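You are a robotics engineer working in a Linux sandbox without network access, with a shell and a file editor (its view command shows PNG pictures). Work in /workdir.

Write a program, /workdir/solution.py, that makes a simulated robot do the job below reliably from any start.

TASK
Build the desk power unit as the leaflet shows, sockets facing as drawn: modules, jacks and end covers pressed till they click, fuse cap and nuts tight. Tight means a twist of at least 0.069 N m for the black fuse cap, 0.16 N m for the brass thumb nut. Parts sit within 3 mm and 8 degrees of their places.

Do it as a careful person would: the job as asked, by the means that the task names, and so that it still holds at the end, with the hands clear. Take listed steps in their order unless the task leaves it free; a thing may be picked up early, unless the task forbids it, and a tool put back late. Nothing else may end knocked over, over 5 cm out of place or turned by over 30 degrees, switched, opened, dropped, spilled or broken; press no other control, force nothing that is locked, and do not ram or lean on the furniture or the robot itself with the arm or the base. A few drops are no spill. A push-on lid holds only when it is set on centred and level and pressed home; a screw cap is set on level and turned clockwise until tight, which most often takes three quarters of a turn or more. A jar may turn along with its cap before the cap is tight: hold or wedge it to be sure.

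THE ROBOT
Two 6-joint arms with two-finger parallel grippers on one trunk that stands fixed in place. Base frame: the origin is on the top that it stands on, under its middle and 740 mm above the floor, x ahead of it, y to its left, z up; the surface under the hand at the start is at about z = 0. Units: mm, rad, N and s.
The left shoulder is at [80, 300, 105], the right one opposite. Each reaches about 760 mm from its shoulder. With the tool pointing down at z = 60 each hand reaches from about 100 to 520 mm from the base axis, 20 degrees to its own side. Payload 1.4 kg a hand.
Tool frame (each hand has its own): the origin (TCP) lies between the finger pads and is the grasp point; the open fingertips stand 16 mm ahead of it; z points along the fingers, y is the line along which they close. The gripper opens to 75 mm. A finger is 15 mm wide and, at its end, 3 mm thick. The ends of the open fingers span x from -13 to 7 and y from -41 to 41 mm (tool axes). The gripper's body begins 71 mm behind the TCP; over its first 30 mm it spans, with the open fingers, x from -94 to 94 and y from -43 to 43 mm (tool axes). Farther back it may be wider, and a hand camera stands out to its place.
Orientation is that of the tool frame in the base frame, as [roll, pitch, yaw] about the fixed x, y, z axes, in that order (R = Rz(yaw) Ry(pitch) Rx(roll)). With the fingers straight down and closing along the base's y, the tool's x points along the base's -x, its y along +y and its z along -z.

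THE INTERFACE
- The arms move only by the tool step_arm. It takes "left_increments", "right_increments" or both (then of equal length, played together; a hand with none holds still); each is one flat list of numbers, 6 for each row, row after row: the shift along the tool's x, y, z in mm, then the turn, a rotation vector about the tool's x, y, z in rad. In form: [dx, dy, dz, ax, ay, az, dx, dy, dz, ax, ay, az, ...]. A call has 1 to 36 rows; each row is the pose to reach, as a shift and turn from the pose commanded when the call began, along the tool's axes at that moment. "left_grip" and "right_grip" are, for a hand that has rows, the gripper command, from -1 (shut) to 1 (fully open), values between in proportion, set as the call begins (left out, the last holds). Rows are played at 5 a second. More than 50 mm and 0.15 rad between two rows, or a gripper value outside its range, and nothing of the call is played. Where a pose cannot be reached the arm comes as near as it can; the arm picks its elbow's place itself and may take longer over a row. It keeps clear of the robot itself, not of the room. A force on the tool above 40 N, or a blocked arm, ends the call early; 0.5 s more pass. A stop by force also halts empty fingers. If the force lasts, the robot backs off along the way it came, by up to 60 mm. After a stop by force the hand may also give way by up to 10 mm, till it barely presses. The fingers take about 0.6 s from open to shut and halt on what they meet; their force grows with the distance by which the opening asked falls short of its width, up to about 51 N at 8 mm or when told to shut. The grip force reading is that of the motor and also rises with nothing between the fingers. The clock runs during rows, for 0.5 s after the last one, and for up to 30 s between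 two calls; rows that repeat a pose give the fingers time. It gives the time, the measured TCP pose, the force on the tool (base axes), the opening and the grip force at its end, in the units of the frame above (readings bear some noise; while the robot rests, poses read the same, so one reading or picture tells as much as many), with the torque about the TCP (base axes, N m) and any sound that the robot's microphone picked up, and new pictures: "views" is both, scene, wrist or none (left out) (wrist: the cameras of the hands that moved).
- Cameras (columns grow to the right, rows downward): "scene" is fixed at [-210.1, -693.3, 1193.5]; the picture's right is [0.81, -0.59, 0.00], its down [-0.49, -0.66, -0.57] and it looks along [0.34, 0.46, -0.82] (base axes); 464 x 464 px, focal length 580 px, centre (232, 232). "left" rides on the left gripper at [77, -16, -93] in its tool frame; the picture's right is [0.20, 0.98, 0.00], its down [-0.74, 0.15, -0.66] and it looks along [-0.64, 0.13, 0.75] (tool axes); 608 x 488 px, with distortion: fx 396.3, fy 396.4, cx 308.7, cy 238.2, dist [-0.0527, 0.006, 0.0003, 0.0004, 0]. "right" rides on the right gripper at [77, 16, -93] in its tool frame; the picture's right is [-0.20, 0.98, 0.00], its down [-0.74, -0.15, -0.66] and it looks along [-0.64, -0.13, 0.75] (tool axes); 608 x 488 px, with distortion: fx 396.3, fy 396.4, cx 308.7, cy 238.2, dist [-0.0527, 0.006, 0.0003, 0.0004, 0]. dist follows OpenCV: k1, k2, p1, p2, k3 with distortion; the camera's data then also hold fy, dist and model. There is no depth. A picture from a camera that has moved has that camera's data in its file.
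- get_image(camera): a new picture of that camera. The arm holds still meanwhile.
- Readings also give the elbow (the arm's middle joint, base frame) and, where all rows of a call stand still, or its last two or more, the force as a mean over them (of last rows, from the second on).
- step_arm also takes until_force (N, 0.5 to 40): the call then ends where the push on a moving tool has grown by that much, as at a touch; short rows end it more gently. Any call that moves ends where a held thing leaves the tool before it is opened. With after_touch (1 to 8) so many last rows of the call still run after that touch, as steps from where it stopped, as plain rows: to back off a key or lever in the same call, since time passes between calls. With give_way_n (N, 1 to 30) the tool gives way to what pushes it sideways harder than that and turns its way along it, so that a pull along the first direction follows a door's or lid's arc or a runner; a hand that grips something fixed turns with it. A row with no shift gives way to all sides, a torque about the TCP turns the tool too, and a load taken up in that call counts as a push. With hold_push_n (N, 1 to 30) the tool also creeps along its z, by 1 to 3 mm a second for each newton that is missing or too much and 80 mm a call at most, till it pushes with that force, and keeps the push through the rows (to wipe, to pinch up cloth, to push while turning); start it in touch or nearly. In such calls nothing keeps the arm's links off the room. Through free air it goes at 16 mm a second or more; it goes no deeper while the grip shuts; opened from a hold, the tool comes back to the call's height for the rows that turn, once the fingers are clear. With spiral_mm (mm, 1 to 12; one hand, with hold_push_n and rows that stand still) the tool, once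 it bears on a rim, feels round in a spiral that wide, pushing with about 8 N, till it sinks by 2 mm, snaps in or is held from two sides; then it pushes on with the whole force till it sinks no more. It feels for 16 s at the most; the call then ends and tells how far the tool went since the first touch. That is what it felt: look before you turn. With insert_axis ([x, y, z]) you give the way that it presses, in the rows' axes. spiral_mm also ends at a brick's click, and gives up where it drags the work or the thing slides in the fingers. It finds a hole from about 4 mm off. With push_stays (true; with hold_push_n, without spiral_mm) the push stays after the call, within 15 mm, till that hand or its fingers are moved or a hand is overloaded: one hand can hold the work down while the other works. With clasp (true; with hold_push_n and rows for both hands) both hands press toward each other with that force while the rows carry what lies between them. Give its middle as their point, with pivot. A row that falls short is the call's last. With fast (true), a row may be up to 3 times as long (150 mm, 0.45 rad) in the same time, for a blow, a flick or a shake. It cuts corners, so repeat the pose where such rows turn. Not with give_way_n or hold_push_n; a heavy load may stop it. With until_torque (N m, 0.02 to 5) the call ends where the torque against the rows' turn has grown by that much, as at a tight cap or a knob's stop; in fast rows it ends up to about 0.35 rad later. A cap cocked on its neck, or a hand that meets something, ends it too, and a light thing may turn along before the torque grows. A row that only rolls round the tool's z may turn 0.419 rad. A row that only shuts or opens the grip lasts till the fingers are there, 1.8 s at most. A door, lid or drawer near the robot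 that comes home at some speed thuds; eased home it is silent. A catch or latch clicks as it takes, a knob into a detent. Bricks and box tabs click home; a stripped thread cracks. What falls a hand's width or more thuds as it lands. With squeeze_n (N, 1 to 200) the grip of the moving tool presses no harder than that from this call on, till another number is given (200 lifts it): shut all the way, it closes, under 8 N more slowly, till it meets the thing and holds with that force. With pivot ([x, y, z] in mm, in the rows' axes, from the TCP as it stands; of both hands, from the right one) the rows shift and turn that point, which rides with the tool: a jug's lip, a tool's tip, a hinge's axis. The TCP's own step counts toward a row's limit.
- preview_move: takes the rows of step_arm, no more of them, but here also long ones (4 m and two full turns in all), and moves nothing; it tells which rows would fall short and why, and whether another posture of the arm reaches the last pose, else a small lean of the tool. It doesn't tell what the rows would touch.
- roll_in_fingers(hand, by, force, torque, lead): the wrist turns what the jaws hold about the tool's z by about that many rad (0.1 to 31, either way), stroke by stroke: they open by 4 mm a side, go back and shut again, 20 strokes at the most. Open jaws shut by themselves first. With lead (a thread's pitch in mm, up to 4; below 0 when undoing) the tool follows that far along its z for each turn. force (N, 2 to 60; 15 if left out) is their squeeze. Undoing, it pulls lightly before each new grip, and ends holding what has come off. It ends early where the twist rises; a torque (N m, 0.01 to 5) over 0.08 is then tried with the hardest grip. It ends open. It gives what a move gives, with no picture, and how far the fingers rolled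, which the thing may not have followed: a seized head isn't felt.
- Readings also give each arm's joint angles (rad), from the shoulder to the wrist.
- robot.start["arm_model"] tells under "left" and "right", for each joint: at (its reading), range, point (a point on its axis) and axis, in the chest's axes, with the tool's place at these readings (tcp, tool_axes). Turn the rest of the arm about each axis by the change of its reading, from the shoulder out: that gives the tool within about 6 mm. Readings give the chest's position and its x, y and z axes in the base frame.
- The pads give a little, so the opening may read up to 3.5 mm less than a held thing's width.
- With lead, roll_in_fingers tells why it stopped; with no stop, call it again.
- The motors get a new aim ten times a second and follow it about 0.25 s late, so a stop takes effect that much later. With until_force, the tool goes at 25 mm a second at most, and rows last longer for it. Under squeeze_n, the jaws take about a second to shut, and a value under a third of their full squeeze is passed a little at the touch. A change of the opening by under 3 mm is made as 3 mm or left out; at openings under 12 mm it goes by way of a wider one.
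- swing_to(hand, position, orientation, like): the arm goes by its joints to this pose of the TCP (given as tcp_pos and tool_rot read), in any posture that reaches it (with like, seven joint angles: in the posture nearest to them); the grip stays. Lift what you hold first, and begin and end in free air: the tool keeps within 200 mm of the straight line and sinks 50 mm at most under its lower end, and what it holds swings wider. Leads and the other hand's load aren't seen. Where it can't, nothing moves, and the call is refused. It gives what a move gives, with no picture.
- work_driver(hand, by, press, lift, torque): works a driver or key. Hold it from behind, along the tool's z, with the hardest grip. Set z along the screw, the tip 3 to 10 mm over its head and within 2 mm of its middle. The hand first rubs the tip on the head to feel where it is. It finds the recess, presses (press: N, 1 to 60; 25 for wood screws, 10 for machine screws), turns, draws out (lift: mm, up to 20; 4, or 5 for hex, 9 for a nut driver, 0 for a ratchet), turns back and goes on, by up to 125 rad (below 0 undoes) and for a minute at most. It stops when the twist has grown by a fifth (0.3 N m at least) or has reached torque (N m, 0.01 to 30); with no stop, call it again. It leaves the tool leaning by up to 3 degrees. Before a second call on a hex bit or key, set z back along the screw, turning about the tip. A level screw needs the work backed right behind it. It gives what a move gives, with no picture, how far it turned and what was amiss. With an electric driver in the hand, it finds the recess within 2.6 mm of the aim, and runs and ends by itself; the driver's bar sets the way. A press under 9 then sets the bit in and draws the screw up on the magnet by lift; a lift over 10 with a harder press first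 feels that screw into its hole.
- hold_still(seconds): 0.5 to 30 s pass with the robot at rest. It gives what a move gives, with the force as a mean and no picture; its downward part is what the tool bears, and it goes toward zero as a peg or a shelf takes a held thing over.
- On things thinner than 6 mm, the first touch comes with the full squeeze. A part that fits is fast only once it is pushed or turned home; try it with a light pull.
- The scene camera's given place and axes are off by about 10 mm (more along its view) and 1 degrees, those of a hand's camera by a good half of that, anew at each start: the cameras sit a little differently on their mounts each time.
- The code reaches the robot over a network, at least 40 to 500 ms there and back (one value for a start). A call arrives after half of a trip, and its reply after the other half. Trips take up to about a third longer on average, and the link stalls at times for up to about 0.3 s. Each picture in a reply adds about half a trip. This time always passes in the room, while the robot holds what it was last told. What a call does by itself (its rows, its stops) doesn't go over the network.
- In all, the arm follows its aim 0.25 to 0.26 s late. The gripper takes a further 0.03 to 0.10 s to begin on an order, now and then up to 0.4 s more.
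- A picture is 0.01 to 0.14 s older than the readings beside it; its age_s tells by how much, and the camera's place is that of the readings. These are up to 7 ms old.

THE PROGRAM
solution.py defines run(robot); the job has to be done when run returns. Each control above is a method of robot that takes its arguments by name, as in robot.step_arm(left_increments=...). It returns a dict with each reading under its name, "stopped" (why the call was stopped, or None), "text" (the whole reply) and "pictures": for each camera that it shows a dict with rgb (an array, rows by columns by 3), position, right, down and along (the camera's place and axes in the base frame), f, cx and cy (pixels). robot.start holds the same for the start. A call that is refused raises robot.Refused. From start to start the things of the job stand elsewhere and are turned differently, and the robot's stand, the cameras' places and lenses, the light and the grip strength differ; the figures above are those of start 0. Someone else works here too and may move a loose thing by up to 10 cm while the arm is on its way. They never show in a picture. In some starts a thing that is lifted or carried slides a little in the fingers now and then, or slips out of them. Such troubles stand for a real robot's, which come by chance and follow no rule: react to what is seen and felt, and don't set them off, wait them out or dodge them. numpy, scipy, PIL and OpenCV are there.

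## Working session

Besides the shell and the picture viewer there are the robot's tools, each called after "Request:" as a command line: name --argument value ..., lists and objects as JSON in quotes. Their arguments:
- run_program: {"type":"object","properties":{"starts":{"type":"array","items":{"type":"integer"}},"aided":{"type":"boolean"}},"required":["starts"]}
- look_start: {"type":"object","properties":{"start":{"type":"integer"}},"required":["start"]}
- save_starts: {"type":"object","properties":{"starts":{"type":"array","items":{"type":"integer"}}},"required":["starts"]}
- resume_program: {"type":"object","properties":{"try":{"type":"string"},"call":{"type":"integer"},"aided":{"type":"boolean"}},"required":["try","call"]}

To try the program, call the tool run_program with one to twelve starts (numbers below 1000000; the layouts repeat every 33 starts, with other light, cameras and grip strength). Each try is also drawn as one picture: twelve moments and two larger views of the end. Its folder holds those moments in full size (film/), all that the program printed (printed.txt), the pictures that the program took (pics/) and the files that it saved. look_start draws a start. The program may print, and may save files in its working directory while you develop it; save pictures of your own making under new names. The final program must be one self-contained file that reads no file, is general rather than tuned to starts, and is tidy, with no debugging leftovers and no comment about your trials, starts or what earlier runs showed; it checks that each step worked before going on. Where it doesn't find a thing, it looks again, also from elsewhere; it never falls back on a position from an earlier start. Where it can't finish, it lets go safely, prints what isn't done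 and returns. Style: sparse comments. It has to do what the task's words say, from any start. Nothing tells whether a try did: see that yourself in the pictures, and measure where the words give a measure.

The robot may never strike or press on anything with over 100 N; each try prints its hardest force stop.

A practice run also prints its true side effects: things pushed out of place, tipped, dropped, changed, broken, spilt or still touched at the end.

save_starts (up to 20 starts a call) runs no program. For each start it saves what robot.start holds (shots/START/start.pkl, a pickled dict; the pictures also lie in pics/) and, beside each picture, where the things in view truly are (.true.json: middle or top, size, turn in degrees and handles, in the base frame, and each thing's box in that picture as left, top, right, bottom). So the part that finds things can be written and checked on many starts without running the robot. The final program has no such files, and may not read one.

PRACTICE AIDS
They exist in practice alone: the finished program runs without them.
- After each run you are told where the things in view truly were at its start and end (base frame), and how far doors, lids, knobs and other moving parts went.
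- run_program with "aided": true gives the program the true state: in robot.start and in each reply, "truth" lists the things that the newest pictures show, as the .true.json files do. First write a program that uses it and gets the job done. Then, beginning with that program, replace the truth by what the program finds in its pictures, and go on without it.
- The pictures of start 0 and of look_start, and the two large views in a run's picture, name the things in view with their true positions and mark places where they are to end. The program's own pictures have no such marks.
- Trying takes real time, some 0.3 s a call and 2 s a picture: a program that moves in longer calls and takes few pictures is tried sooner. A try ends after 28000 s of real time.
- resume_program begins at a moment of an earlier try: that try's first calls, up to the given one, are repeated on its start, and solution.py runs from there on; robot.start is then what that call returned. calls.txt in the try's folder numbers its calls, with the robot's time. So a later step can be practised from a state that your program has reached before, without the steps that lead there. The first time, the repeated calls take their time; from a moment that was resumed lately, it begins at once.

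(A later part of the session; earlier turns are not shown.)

```bash
cd /workdir; ls; wc -l src/*; cat mk
```

```text
bak
mk
pics
runs
shots
solution.py
src
start0
tmp
   159 src/10_geom.py
    82 src/20_shapes.py
    93 src/25_parts.py
   249 src/30_vision.py
   123 src/35_colour.py
   200 src/40_arm.py
    61 src/50_calib.py
   187 src/55_find.py
   176 src/60_world.py
   171 src/65_moves.py
   200 src/70_route.py
   286 src/75_hands.py
   276 src/80_job.py
    12 src/90_run.py
   185 src/dev.py
    45 src/x1.py
    12 src/x10.py
    25 src/x11.py
    14 src/x2.py
    10 src/x3.py
    15 src/x4.py
    74 src/x5.py
    68 src/x6.py
     7 src/x7.py
     5 src/x8.py
    28 src/x9.py
    84 src/xbase.py
    28 src/xbase2.py
  2875 total
#!/bin/bash
cd /workdir; if [ -z "$1" ]; then cat src/[0-9]*.py > solution.py; else cat src/[0-9]*.py src/dev.py src/$1.py > solution.py; fi; python -m py_compile solution.py; rm -rf __pycache__
```

```bash
cd /workdir; cat src/75_hands.py
```

```text
# ---------------------------------------------------------------- taking and putting down

def slides(moves):
    """Moves of a part between the fingers: across them, along them and about their pads."""
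    return [shift(x, 0, z) @ about((0, 0, 10), turn(y=swing)) for x, z, swing in np.reshape(moves, (-1, 3))]


# A held part has stayed, crept or slipped: where to begin its fit, its spread, the reaches and the score that will do.
SLIPS = [([np.eye(4)], (0.14, 0.4, 0.1, 0.004, 0.004, 0.004), (4, 3), 0.85),
         (slides(np.r_[np.eye(4, 3), -np.eye(3)] * (1.5, 1.5, 0.06)), (0.4, 0.4, 0.6, 0.008, 0.012, 0.008), (6, 3), 0.72),
         (slides(grid((-4, 4), (-6, 0, 6, 12), np.arange(-5, 6) * 0.2)), (3, 0.4, 3, 0.008, 0.1, 0.008), (14, 7, 3), 0)]


def squared(kind, hold):
    """The hold as the fingers force it to be: the part midway between them and flat against them."""
    line = hold[:3, :3] @ unit(hold[1, :3] * (1, 1, 0) if kind.round else hold[1, :3].round())
    hold = about((0, 0, 10), turn(*np.cross(line, (0, 1, 0)))) @ hold
    return shift(y=-apply(hold, kind.shape.centre)[1]) @ hold


class Handler(Mover):
    """Finds parts, takes them and puts them down till a hand holds them as they are needed."""

    def __init__(self, robot):
        super().__init__(robot)
        self.width, self.origin, self.used, self.rebuffs, self.block_tries = 0., None, [], 0, 3

    def glide(self, arm, *tools, stride=14., **options):
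        """Goes straight through these true poses."""
        way = [arm.aim(between(a, b, share)) for a, b in itertools.pairwise((arm.tool, *tools)) for share in (0.5, 1)]
        rows = paced([arm.command] + way, stride)
        self.play(arm, rows + rows[-1:], **options)

    def settle(self, arm, tool, within):
        for _ in range(3):
            miss = apart(arm.tool, tool, arm.held.shape.radius if arm.held else 30)
            if within < miss < 7 and abs(arm.reading('wrist_force')[2]) < 12:
                arm.trim()
                self.glide(arm, tool)

    def rise(self, arm, height, **options):
        self.glide(arm, arm.raised(arm.tool, min(height, 12)), arm.raised(arm.tool, height), **options)

    def make_way(self, arm):
        for other in self.rig.arms:
            if other is not arm:
                self.park(other)

    def look(self, arm):
        view = self.picture(arm)
        if arm.held:
            self.see_load(arm, view)
        self.world.locate(view)
        return view

    def holds(self, arm):
        return max(self.width - 6.5, 2) < arm.gap < self.width + 3.5

    def check_grip(self, arm, body):
        if not self.holds(arm):
            raise Failed(f'the {body.kind.name} is not in the fingers as it should be')

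    def see_load(self, arm, view):
        """Finds how the held part sits in the fingers, and hides it from the rest of the fitting."""
        body, tool, tries = arm.held, arm.tool, []
        self.check_grip(arm, body)
        for starts, spread, reaches, enough in SLIPS:
            for slide in starts:
                body.place(tool @ slide @ squared(body.kind, arm.hold))
                body.loosen(spread, tool[:3, :3])
                score = support(fit([(view, body)], self.world.bodies, reaches))
                doubt = bool(tries) * np.interp(apart(tool @ arm.hold, body.pose), (0, 4, 30), (0.07, 0.11, 0.15))
                gain, area = agreement(view, body, self.world.bodies)
                tries.append((score - doubt, gain / (area + 50), inv(tool) @ body.pose))
            if max(found[0] for found in tries) > enough:
                break
        body.score, _, hold = max(tries, key=lambda found: found[0] + found[1] * (body.kind is not FUSE))
        if body.score < 0.3:
            raise Failed(f'the {body.kind.name} has shifted in the fingers')
        body.place(tool @ hold)
        if body.kind in HOLLOW:
            orient(view, body, [])
        arm.hold = inv(tool) @ body.pose
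        view.hand.append((body.shape, inv(view.pose) @ body.pose))
        view.labels[view.cover([(body.shape, body.pose)], 5)] = HIDDEN

    def inspect(self, body, view):
        """Takes a close look at a lying part. Returns whether it is what and where it was believed to be."""
        def belief(score, guess):
            if guess is body:
                return score + (0.25 if body.kind in HOLLOW else 0.04)
            return score - surplus(guess, world.bodies)

        world, before, centre = self.world, body.pose, body.centre
        world.loose.remove(body)
        scene, guesses = near(world.bodies, centre, 150), [body]
        if body.kind in LOOSE:
            guesses += [Body(body.kind, about(centre, spin) @ before) for spin in spins(4)[1:]]
            guesses += [guess for blob in blobs(view, unexplained(view, scene))
                        if blob.alone > 0.7 and norm(blob.spot - centre) < 30 for guess in likely(blob, LOOSE)]
        score, best = max(compare(guesses, [view], scene, (12, 6, 3)), key=lambda pair: belief(*pair), default=(0, None))
        if best:
            best.merit, best.score = 1., score
            world.loose.append(best)
            if best.kind in HOLLOW:
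                orient(view, best, scene)
        else:
            world.doubt(centre)
        return best is body and apart(before, body.pose) < 8

    def search(self, views, kind):
        """Takes one more picture in search of a part."""
        world = self.world
        if len(views) > 22:
            raise Failed(f'the {kind.name} is nowhere to be seen')
        if len(views) % 10 == 0:
            world.seen = np.minimum(world.seen, 0)
        views.append(self.scout(world.interest(), self.rig.arms))
        world.locate(views[-1])
        world.chart(views[-1:])
        world.note(views[-1])

    def find_group(self, group):
        """Searches for a long thing and what is joined to it, till it has been seen from end to end."""
        views, kind = [], group[0].kind
        while True:
            self.search(views, kind)
            rough = find_long(kind, views, self.world.bodies)
            if rough:
                ends = apply(rough.pose, np.outer(BOTH, (kind.shape.high[0] + 25, 0, 0)))
                unseen = [end for end in ends if not any(view.label_at(view.project(end)) for view in views)]
                for end in unseen:
                    self.world.doubt(end)
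                if len(views) > (7 if unseen else 2) and fit_group(group, rough.pose, views, self.world.bodies) > 0.4:
                    return group

    def find(self, kind):
        world, views = self.world, []
        if kind is FUSE and self.block_tries and not world.lying(FUSE):
            self.block_tries -= 1
            fuse = Body(FUSE, self.find(BLOCK).pose @ shift(z=5.2))
            world.loose.append(fuse)
        if kind is FRAME and not world.lying(FRAME):
            world.loose += self.find_group([Body(FRAME, np.eye(4))])
        while not world.lying(kind):
            self.search(views, kind)
            world.revise(views, LOOSE + [FUSE] * (kind is FUSE))
        return max(world.lying(kind), key=lambda body: (body.merit == 1, body.score))

    def way_back(self, arm, body, tool, width):
        """Where the hand can set a part down again: where it lay or, if that is on the unit, on a free spot."""
        low = apply(body.pose, body.shape.points)[:, 2].min()
        if low < FLOOR - 0.3:
            return tool
        low = min(low, headroom(tool[None], width)[0] - 3)
        tools = np.array([shift(*(spot - body.centre)[:2], -low) @ tool for spot in SPOTS])
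        return tools[np.argmin(strain(arm, tools, width, self.world) - 0.1 * self.world.openness(SPOTS, body).clip(max=50))]

    def take(self, arm, body, grasp, width):
        self.make_way(arm)
        self.width, self.origin = width, self.way_back(arm, body, body.pose @ grasp, width)
        self.used.append((arm, grasp))
        self.travel(arm, arm.raised(body.pose @ grasp, 42), width + 2 * SPARE, 'wrist')
        view = self.look(arm)
        unchanged = self.inspect(body, view)
        self.world.revise([view], LOOSE)
        tool = body.pose @ grasp
        if not unchanged or body not in self.world.loose or self.world.room(arm, arm.solve(tool[None])[0], width, [body]) < -2:
            return False
        self.glide(arm, arm.raised(tool, 22), tool, stride=10, until_force=20)
        self.settle(arm, tool, 1.2)
        if apart(arm.tool, tool) > 3.5:
            raise Failed(f'the {arm.side} hand does not get down to the {body.kind.name}')
        self.wait(arm, 5, 0, squeeze_n=15 if body.kind is FUSE else 45 if body.kind in MODULES else 30)
        self.check_grip(arm, body)
        self.world.loose.remove(body)
        self.block_tries *= body.kind is not FUSE
        arm.held, arm.hold = body, squared(body.kind, inv(arm.tool) @ body.pose)
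        self.rise(arm, 45, views='wrist')
        self.see_load(arm, self.picture(arm))
        return True

    def let_go(self, arm):
        body, arm.held = arm.held, None
        body.place(arm.tool @ arm.hold)
        self.play(arm, [arm.read] * 2, self.width + 2 * SPARE)
        return body

    def put(self, arm, tipped, place):
        """Sets the held part down, unless it has slid in the fingers or the place has been taken."""
        planned = tipped @ inv(arm.hold)
        self.travel(arm, arm.raised(planned, 40), views='wrist')
        self.world.revise([self.look(arm)], LOOSE)
        tool = tipped @ inv(arm.hold)
        if apart(planned, tool) > 6 or self.world.room(arm, arm.solve(tool[None])[0], self.width) < -1:
            return
        self.glide(arm, arm.raised(tool, 12), shift(z=0.3) @ tool, stride=8)
        body = self.let_go(arm)
        body.place(shift(*(body.centre - apply(place, body.shape.centre))[:2]) @ place)
        self.world.loose.append(body)
        self.rise(arm, 45)

    def drag(self, body):
        """Draws a part towards the open with the shut fingertips on its top."""
        def ease(arm, tools):
            q, margin = arm.solve(tools)
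            return np.min([world.room(arm, q, 0, [body], parked=True), 100 * margin, headroom(tools, 0)], 0).clip(max=ROOMY)

        world, moves = self.world, circle(60, 0, n=16)
        spots = body.centre * (1, 1, 0) + moves
        gains = np.min([world.openness(spots, body), spots[:, 0] - 70, 500 - from_shoulders(spots).min(0)], 0)
        move, top = shift(*moves[np.argmax(gains)]), apply(body.pose, body.shape.points)[:, 2].max()
        tools = np.array([pose(DOWN, np.r_[body.centre[:2], top]) @ spin @ turn(*tilt) @ shift(-1, 0, -TIP) for spin in spins(24)
                          for tilt in grid((0, -0.35, 0.35), np.arange(-4, 4) * 0.2).reshape(-1, 2)])
        eases = np.array([np.minimum(ease(arm, tools), ease(arm, move @ tools)) for arm in self.rig.arms])
        side, best = np.unravel_index(np.argmax(eases - 4 * tools[:, 2, 2]), eases.shape)
        if eases[side, best] > 1:
            arm, tool = self.rig.arms[side], shift(z=-4) @ tools[best]
            self.make_way(arm)
            self.travel(arm, arm.raised(tool, 30), 0)
            self.glide(arm, tool, move @ tool, stride=5)
            self.rise(arm, 45)

    def fetch(self, kind, goals, lean):
        """Returns the arm that holds the part ready for one of the goals, and the number of that goal."""
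        for _ in range(12):
            arm = next((arm for arm in self.rig.arms if arm.held), None)
            body = arm.held if arm else self.find(kind)
            route = Route(self.world, self.rig.arms, body, goals, lean)
            if not arm:
                try:
                    arm, grasp, width = route.first_grasp(self.used, 18 + 2 * self.rebuffs ** 2)
                except Failed:
                    self.rebuffs += 1
                    if self.rebuffs > 1 and body.score > 0.75 and kind in LOOSE:
                        self.drag(body)
                    self.world.loose.remove(body)
                    self.world.doubt(body.centre)
                    raise
                if not self.take(arm, body, grasp, width):
                    continue
            goal, stop = route.next_place(arm, self.width)
            if not stop:
                return arm, goal
            self.put(arm, *stop)
        raise Failed(f'the {kind.name} could not be taken as it is needed')

    def unload(self, arm):
        """Takes back what the hand holds, and sets it down by feel."""
        self.travel(arm, arm.raised(self.origin, 35))
        self.rig.step({arm: paced([arm.command, arm.aim(self.origin)], 4)}, until_force=12)
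        self.world.doubt(self.let_go(arm).centre)
        self.rise(arm, 45)

    def recover(self, keep):
        """Lifts the hands clear after a mishap. With `keep`, a part that is still seen in the fingers stays there."""
        for arm in self.rig.arms:
            if arm.held and not self.holds(arm):
                self.play(arm, [arm.read] * 3)
            if arm.held and arm.gap < 2:
                self.world.doubt(arm.tool[:3, 3])
                arm.held = None
            low = self.lowest(arm, arm.joints[None])[0]
            if low < CRUISE - 5:
                self.play(arm, [arm.read] * 2, None if arm.held else arm.gap + 8)
                self.rise(arm, CRUISE - low)
                arm.command = arm.read
            if arm.held and keep:
                with contextlib.suppress(Failed):
                    self.see_load(arm, self.picture(arm))
                    continue
            if arm.held:
                self.unload(arm)

    def persist(self, action, *arguments, tries=12):
        for attempt in range(tries):
            try:
                if attempt:
                    self.recover(keep=attempt % 3 > 0)
                return action(*arguments)
            except Failed as trouble:
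                if attempt == tries - 1:
                    raise
                print('trying again:', trouble)
```

```bash
cd /workdir; cat src/55_find.py src/60_world.py
```

```text
# ---------------------------------------------------------------- finding things

CELL, CORNER, CELLS = 2., np.array([-260., -900.]), (560, 900)
ON_TOP = np.array([1., 1, 0, 0, 0, 0.03])


def cells(points):
    return (points[..., :2] - CORNER) / CELL


def fill(image, points, value):
    cv2.fillConvexPoly(image, cv2.convexHull(np.int32(points[:, 1::-1] * 16 + 0.5)), value, shift=4)


def overhead(view, labels, z):
    """The labels of a view laid onto the map at a height."""
    K = np.array([[view.focal[0], 0, view.middle[0]], [0, view.focal[1], view.middle[1]], [0, 0, 1]])
    H = K @ inv(view.pose)[:3] @ np.array([[0, CELL, CORNER[0]], [CELL, 0, CORNER[1]], [0, 0, z], [0, 0, 1]])
    steep = view.rays(grid(*[np.arange(4, n, 8) for n in view.size]))[..., 2].T < -0.45
    labels = labels * cv2.resize(np.uint8(steep), labels.shape[::-1])
    return cv2.warpPerspective(labels, H, CELLS[::-1], flags=cv2.INTER_NEAREST | cv2.WARP_INVERSE_MAP)


def unexplained(view, bodies, margin=2):
    return view.labels * ~(view.cover([(b.shape, b.pose) for b in bodies], margin) & (view.labels > SHADE))


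def find_long(kind, views, bodies):
    """Slides and turns the footprint of the housing or the frame over what the views show."""
    maps = np.array([overhead(view, unexplained(view, bodies), 8) for view in views])
    field = np.float32(((maps > SHADE).sum(0) - np.isin(maps, (BARE, SHADE)).sum(0)) / ((maps > HIDDEN).sum(0) + 0.3))
    field = cv2.resize(field, None, fx=0.5, fy=0.5, interpolation=cv2.INTER_AREA)
    found = []
    for yaw in np.arange(-180, 0, 1.5) * DEG:
        inside = np.zeros((131, 131), np.uint8)
        for solid in kind.shape.solids:
            fill(inside, apply(turn(z=yaw), solid) / (2 * CELL) + 65, 1)
        ring = cv2.dilate(inside, disc(3)) - cv2.dilate(inside, disc(1))
        _, score, _, at = cv2.minMaxLoc(cv2.filter2D(field, -1, np.float32(inside / inside.sum() - ring / ring.sum())))
        found.append((score, shift(*CORNER + (np.array(at[::-1]) * 2 + 0.5) * CELL) @ turn(z=yaw)))
    score, at = max(found, key=lambda pair: pair[0])
    return Body(kind, at) if score > 0.7 else None


def agreement(view, body, scene):
    """By how many pixels the colours go better with the body than without it, and how many it shows."""
    outline = view.project(apply(body.pose, body.shape.points))
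    low, high = np.clip(outline.min(0), 0, view.size), np.clip(outline.max(0), 0, view.size)
    step = max(np.sqrt(np.prod(high - low) / 900), 1)
    pixels = grid(np.arange(low[0], high[0], step), np.arange(low[1], high[1], step)).reshape(-1, 2)
    _, _, paint, owner = view.cast(pixels, [body] + [b for b in scene if b is not body])
    labels = view.label_at(pixels)
    own = (owner == 0) & (MISFIT[0, labels] + MISFIT[paint, labels] > 0)
    return np.array([(MISFIT[0, labels] - MISFIT[paint, labels])[own].sum(), own.sum()]) * step ** 2


def near(bodies, spot, reach):
    return [b for b in bodies if norm(b.centre - spot) < b.shape.radius + reach]


def compare(guesses, views, scene, reaches=(6, 3)):
    """Fits rival guesses at one thing. Returns those that hold, each after its score."""
    rows = []
    for body in guesses:
        body.loosen(4 * ON_TOP)
        traces = fit([(view, body) for view in views], scene, reaches)
        rows.append([sum(t.support() * t.weight.sum() for t in traces), sum(t.weight.sum() for t in traces),
                     *sum(agreement(view, body, scene) for view in views)])
    found, sought, gain, area = np.array(rows).T + 1e-6
    close = norm(views[0].eye - guesses[0].centre) < 220
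    upended = [(b.pose[2, 2] < -0.9) * (-0.04 if close and b.kind is NUT else 0.15) for b in guesses]
    scores = (found - 0.55 * sought) / sought.max() + gain / area.max() - upended
    shiny = np.array([body.kind is FUSE for body in guesses])
    coloured = (gain > np.where(found > 0.8 * sought, 0, 0.5) * area) & (area > 40)
    good = (found > (0.55 + 0.1 * shiny) * sought) & (shiny | coloured)
    return [(scores[i], guesses[i]) for i in np.flatnonzero(good)]


def orient(view, body, scene):
    """Turns a cap or cover end for end if its dark opening shows on the other face than believed."""
    hx, hy, _ = body.shape.marks[0][1].max(0)
    rim, darker = (hx + 0.8, 0.52) if body.kind.round else (hx + 1.85, 0.7)
    lines = spins(18)[:9] if body.kind.round else [shift(y=y) for y in np.linspace(hx - hy, hy - hx, 9)]
    for z, sign in (0, 1), (body.shape.high[2], -1):
        points = np.array([apply(body.pose @ line, [(x, 0, z) for x in (-rim, rim, -hx / 3, hx / 3)]) for line in lines])
        pixels = view.project(points)
        distance = view.cast(pixels.reshape(-1, 2), [body] + scene)[0].reshape(-1, 4)
        shown = ((np.abs(distance - norm(points - view.eye)) < 0.5) & view.shows(pixels)).all(1)
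        width = min(cv2.minAreaRect(np.float32(pixels[:, :2]).reshape(-1, 2))[1])
        if shown.sum() > 2 and width > 6:
            levels = view.sample(pixels)[shown].mean((0, 2))
            body.certainty += sign * width ** 2 * np.sign(darker * levels[:2].min() - levels[2:].mean())
    if body.certainty < 0:
        body.place(body.pose @ shift(z=body.shape.high[2]) @ turn(y=np.pi))
    body.certainty = min(abs(body.certainty), 400)


def likely(blob, kinds):
    guesses = sorted((guess for kind in kinds for guess in blob.guesses(kind)), key=lambda pair: pair[0])
    return [body for misfit, body in guesses[:20] if misfit < min(1.5 * guesses[0][0] + 0.8, 6)]


def surplus(guess, bodies):
    """What speaks against a guess because all of its kind are known already."""
    return 0.2 * (sum(body.kind is guess.kind for body in bodies) >= guess.kind.count)


def discover(fresh, views, bodies, kinds, allowed, most=3):
    """New bodies for the blobs that the known ones leave unexplained in the fresh views, each judged in `most` views."""
    new, tried = [], []
    for by_colour, alone in (False, 0.85), (True, 0.6), (True, 0.25):
        found = [b for view in fresh for b in blobs(view, unexplained(view, bodies + new), by_colour)]
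        for blob in sorted((b for b in found if b.alone > alone and allowed(b)), key=lambda b: -b.merit):
            spot, scene = blob.spot, near(bodies + new, blob.spot, 120)
            if np.mean(blob.view.cast(blob.pixels, scene)[3] >= 0) > 0.3 or sum(norm(t - spot) < 25 for t in tried) > 2:
                continue
            labels = {v: v.label_at(v.project(spot)) for v in views if v is not blob.view and norm(v.eye - spot) < 700}
            others = sorted((v for v in labels if labels[v] > SHADE), key=lambda v: norm(v.eye - spot))
            guesses = likely(blob, kinds) if list(labels.values()).count(BARE) <= len(others) + 1 else []
            if guesses:
                tried.append(spot)
                rivals = compare(guesses, [blob.view] + others[:most - 1], scene)
                for score, body in sorted(rivals, key=lambda pair: surplus(pair[1], bodies + new) - pair[0]):
                    if not any(overlap(body, other) for other in scene):
                        body.merit, body.score = blob.merit, score
                        new.append(body)
                        break
    return new


def overlap(body, other):
    inner = body.shape.centre + np.array([0, 0.4, 0.75])[:, None, None] * (body.shape.points - body.shape.centre)
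    depth = apply(inv(other.pose) @ body.pose, inner.reshape(-1, 3)) @ other.shape.normals.T - other.shape.offsets
    return bool((np.maximum.reduceat(depth, other.shape.starts, 1) < 0).any())


def support(traces):
    return sum(t.support() * t.weight.sum() for t in traces) / (sum(t.weight.sum() for t in traces) + 1e-6)


def in_sight(view, bodies, reach):
    return [b for b in near(bodies, view.eye, reach) if view.shows(view.project(apply(b.pose, b.shape.points))).any()]


def fit_best(view, body, scene, starts, spread, reaches):
    """Fits a body from each of these poses, and leaves it where it fits best."""
    tries = []
    for start in starts:
        body.place(start)
        body.loosen(spread)
        tries.append((support(fit([(view, body)], scene, reaches)), body.pose))
    body.score, at = max(tries, key=lambda pair: pair[0])
    body.place(at)


def fit_group(group, rough, views, others):
    """Fits bodies that are joined to the first of them, from several places near a rough pose. Returns the support."""
    offsets, tries = [inv(group[0].pose) @ body.pose for body in group], []
    for x, y in itertools.product(range(-42, 43, 14), (-10, 10)):
        drift = Unknown(6)
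        for body, offset in zip(group, offsets):
            body.place(rough @ shift(x, y) @ offset)
            body.free(adjoint(inv(offset)) * 8 * ON_TOP, drift)
        for view in views:
            view.place(view.home)
            view.free(adjoint(inv(view.arm.mount)) * SLACK)
        traces = fit([(view, body) for view in views for body in in_sight(view, group, 500)], group + others, (16, 8, 3))
        tries.append((support(traces), group[0].pose))
    score, at = max(tries, key=lambda pair: pair[0])
    for body, offset in zip(group, offsets):
        body.place(at @ offset)
    return score


def calibrate(views, bodies, reaches):
    """Fits the arms' errors and all bodies to all views at once."""
    for view in views:
        view.arm.slack = np.zeros(6)
        view.arm.anchor(view, SLACK, learn=True)
    for body in bodies:
        body.loosen(8 * ON_TOP)
    traces = fit([(view, body) for view in views for body in in_sight(view, bodies, 560)], bodies, reaches)
    for node in views + bodies:
        node.place(node.pose)
    return traces


# ---------------------------------------------------------------- the top and what is on it

ROOMY, SILL, WINDOW, LEAFLET_SLANT = 12., 45., (640., 90.), 0.52
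LOOK_SLACK, UNIT_SLACK = np.array([2, 2, 2, 0.01, 0.01, 0.01]), np.array([1., 1, 0, 0, 0, 0.005])


def from_shoulders(spots):
    return np.array([norm((spots - base)[:, :2]) for base in BASES.values()])


SPOTS = grid(np.arange(-60, 720, 20), np.arange(-760, 761, 20), [0]).reshape(-1, 3)
SPOTS = SPOTS[from_shoulders(SPOTS).min(0) < 650]


def at_cells(image, points):
    row, column = np.moveaxis(np.clip(cells(points) + 0.5, 0, np.array(CELLS) - 1).astype(int), -1, 0)
    return image[row, column]


def sharpness(offsets):
    """How well a camera sees spots of the top that lie this way from it."""
    distance = norm(offsets)
    return np.clip((560 - distance) / 240, 0, 1) * np.clip((-offsets[..., 2] / distance - 0.45) / 0.3, 0, 1)


class World:
    """The free part of the top, the things lying on it and those that are built in."""

    def __init__(self):
        self.loose, self.built, self.stand = [], [], Body(STAND, np.eye(4))
        self.votes, self.seen = np.zeros(CELLS, np.float32), np.zeros(len(SPOTS))
        self.unit_fit = 1.
        self.chart([])

    @property
    def bodies(self):
        return self.built + self.loose

    def lying(self, kind):
        return [b for b in self.loose if b.kind is kind]

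    def short_of(self, kind):
        return kind.count - sum(b.kind is kind for b in self.bodies)

    def chart(self, views):
        """Adds views to the map. Whatever lies beyond the top's edge or hides it counts as a wall."""
        for view in views:
            labels = overhead(view, unexplained(view, self.bodies, 4), 0)
            self.votes += (labels == BARE) + 0.4 * (labels == SHADE) - 0.3 * (labels > SHADE)
        for points in [apply(body.pose, body.shape.points) for body in self.bodies] + STAND.shape.solids:
            fill(self.votes, cells(points), 2)
        top = cv2.morphologyEx(np.uint8(self.votes > 0.3), cv2.MORPH_OPEN, disc(3))
        parts = cv2.connectedComponents(cv2.morphologyEx(top, cv2.MORPH_CLOSE, disc(18)))[1]
        whole = np.uint8(ndimage.binary_fill_holes(parts == np.argmax(np.bincount(parts.ravel(), minlength=2)[1:]) + 1))
        self.top, self.holes = cv2.erode(whole, disc(4)), cv2.morphologyEx(whole & ~top, cv2.MORPH_OPEN, disc(3))
        fill(whole, cells(square(345, 385, 0, x=85)), 1)
        row = int((240 - CORNER[0]) / CELL)
        whole[row::-1] = np.maximum.accumulate(whole[row::-1])
        self.far = CORNER[0] + CELL * np.flatnonzero(whole.sum(1) > 20)[-1]
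        self.inside = CELL * np.subtract(*(cv2.distanceTransform(m, cv2.DIST_L2, 5) for m in (whole, 1 - whole)))

    def on_top(self, blob):
        spot = blob.spot
        return spot[0] > -60 and (at_cells(self.top, spot) or blob.alone > 0.95 and at_cells(self.inside, spot) > -80)

    def note(self, view):
        self.seen += sharpness(SPOTS - view.eye) * (view.label_at(view.project(SPOTS), cv2.erode(view.labels, disc(12))) > 0)

    def doubt(self, spot):
        """Marks the surroundings of a spot as the first place to search."""
        self.seen = np.minimum(self.seen, np.interp(norm((SPOTS - spot)[:, :2]), (0, 150, 151), (-2.5, -1.5, 99)))

    def interest(self):
        """How much each spot is worth a look: little seen, next to things, unexplained or holding a doubtful thing."""
        weights = 0.2 ** self.seen * np.interp(at_cells(self.inside, SPOTS), (-120, 0), (0, 0.3))
        doubts = at_cells(cv2.dilate(self.holes, disc(15)), SPOTS) * any(self.short_of(k) > 0 for k in LOOSE)
        for body in self.loose:
            distance = norm(SPOTS - body.centre)
            weights += 0.03 ** self.seen * (distance < 130)
            doubts[distance < 45] = body.kind in LOOSE and (body.merit < 1 / 520 or self.short_of(body.kind) < 0)
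        return (weights + 5 * doubts * 0.6 ** self.seen) * (self.distance(SPOTS, [self.stand], 25) >= 25)

    def distance(self, points, bodies, limit):
        """How far each point is from the boxes round these bodies' solids."""
        distance = np.full(len(points), float(limit))
        for body in bodies:
            corners = apply(body.pose, body.shape.points)
            close = np.flatnonzero(np.abs(points[:, 1] - corners[:, 1].mean()) < body.shape.radius + limit)
            close = close[((points[close] > corners.min(0) - limit) & (points[close] < corners.max(0) + limit)).all(1)]
            local = apply(inv(body.pose), points[close])
            for solid in body.shape.solids if len(close) else ():
                beyond = np.maximum(solid.min(0) - local, local - solid.max(0))
                distance[close] = np.minimum(distance[close], outside(beyond))
        return distance

    def openness(self, spots, body):
        """How much room a part would have round it at each of these spots."""
        others = [b for b in self.bodies if b is not body] + [self.stand]
        return np.minimum(self.distance(spots + 3 * UP, others, 300), 0.6 * at_cells(self.inside, spots)) - body.shape.radius

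    def room(self, arm, q, width, ignore=(), parked=False):
        """For many joint readings, the arm's distance from all else. Beside it, a window frame may jut from the wall."""
        points, radii = arm.spheres(q, width)
        if arm.held and arm.held not in ignore:
            tools, shape = arm.tools(q) @ arm.hold, arm.held.shape
            load = grid(*[np.linspace(a, b, int((b - a) / 25) + 2) for a, b in zip(shape.low, shape.high)]).reshape(-1, 3)
            points = np.concatenate([points, load @ tools[:, :3, :3].transpose(0, 2, 1) + tools[:, None, :3, 3]], 1)
            radii = np.r_[radii, np.zeros(len(load))]
        x, y, z = np.moveaxis(points, -1, 0)
        behind = np.clip(np.min([self.far - WINDOW[0] - x + radii, np.abs(y) - 300, z + radii - WINDOW[1]], 0) / 25, 0, 1)
        inside = at_cells(self.inside, points - np.clip(z, 0, 260)[..., None] * (LEAFLET_SLANT, 0, 0)) - SILL * behind
        room = 0.35 * (np.min([inside, self.far - x, x + 55 + np.maximum(z - 220, 0) * 3], 0) - radii)
        for bodies, chosen in (([b for b in self.bodies if b not in ignore], z - radii < 70 + ROOMY),
                               ([self.stand], (x < 160) & (radii < 45))):
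            distance = self.distance(points[chosen], bodies, 44 + ROOMY) - np.broadcast_to(radii, room.shape)[chosen]
            room[chosen] = np.minimum(room[chosen], distance)
        other = next(a for a in arm.rig.arms if a is not arm)
        theirs, sizes = other.spheres((other.solve(other.rest)[0] if parked else other.joints)[None], other.gap)
        own, their = ((r > 12) | (np.arange(len(r)) % 9 == 0) for r in (radii, sizes))
        gaps = cdist(points[:, own].reshape(-1, 3), theirs[0, their]) - sizes[their]
        bumps = [0.5 + norm((q - bump) * (15, 15, 12, 8, 8, 4)) for bump in arm.bumps]
        gaps = gaps.min(1).reshape(len(q), -1) - radii[own]
        return np.min([room.min(1), 0.3 * (gaps.min(1) - 40), (arm.leeway(q, width) + 6) / 4, *bumps], 0)

    def move_unit(self, at):
        carry = from_twist(to_twist(at @ inv(self.built[0].home)))
        for body in self.built:
            body.place(carry @ body.home)

    def locate(self, view):
        """Corrects a view, and with it the hand's pose, by the known things in it."""
        shown, nodes, tries = in_sight(view, self.bodies, 330), self.bodies + [view], []
        for node in nodes:
            node.place(node.pose)
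        view.arm.slack = view.arm.slack / 2
        for reaches in (12, 6, 3), (4, 3):
            view.arm.anchor(view, LOOK_SLACK)
            drift = Unknown(6)
            for body in self.bodies:
                body.place(body.home)
                if body in shown and body.kind is not HOUSING:
                    body.loosen(ON_TOP if body in self.loose else (0.3, 0.3, 0.15, 0, 0, 0.3 / body.shape.radius))
                if body in self.built:
                    body.free(adjoint(inv(body.home) @ self.built[0].home) * UNIT_SLACK, drift)
            traces = fit([(view, body) for body in shown], self.bodies, reaches)
            tries.append((support(traces), support([t for t in traces if t.body in self.built]),
                          LOOK_SLACK * view.terms[0][0].value, [node.pose for node in nodes]))
            if tries[-1][0] > 0.8:
                break
        _, self.unit_fit, slack, poses = max(tries, key=lambda found: found[0])
        view.arm.slack = view.arm.slack + slack
        if self.built:
            self.move_unit(poses[0])
        for node, at in zip(nodes, poses):
            if node not in self.built:
                node.place(at)

    def revise(self, views, kinds):
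        """Forgets what the last of these views shows to be gone or shows much better, and takes in what is new."""
        view, sharper = views[-1], []
        whole = [blob for blob in blobs(view, view.labels) if blob.alone > 0.5] if views[1:] else []
        for body in in_sight(view, [b for b in self.loose if b.kind is not FUSE], 450):
            gain, area = agreement(view, body, self.bodies)
            needed = body.merit * (0.7 if self.short_of(body.kind) < 0 else 1.4)
            if area > 150 and gain < 0.25 * area and view.label_at(view.project(body.centre)) != HIDDEN:
                self.loose.remove(body)
            elif body.kind is not FRAME and any(
                    blob.merit > needed and np.mean(view.cast(blob.pixels, [body])[3] == 0) > 0.15 for blob in whole):
                self.loose.remove(body)
                sharper.append(body)
        self.loose += discover([view], views, self.bodies, kinds, self.on_top)
        self.loose += [b for b in sharper if not any(overlap(b, other) or overlap(other, b) for other in self.loose)]
        for body in self.lying(COVER):
            orient(view, body, self.bodies)
```

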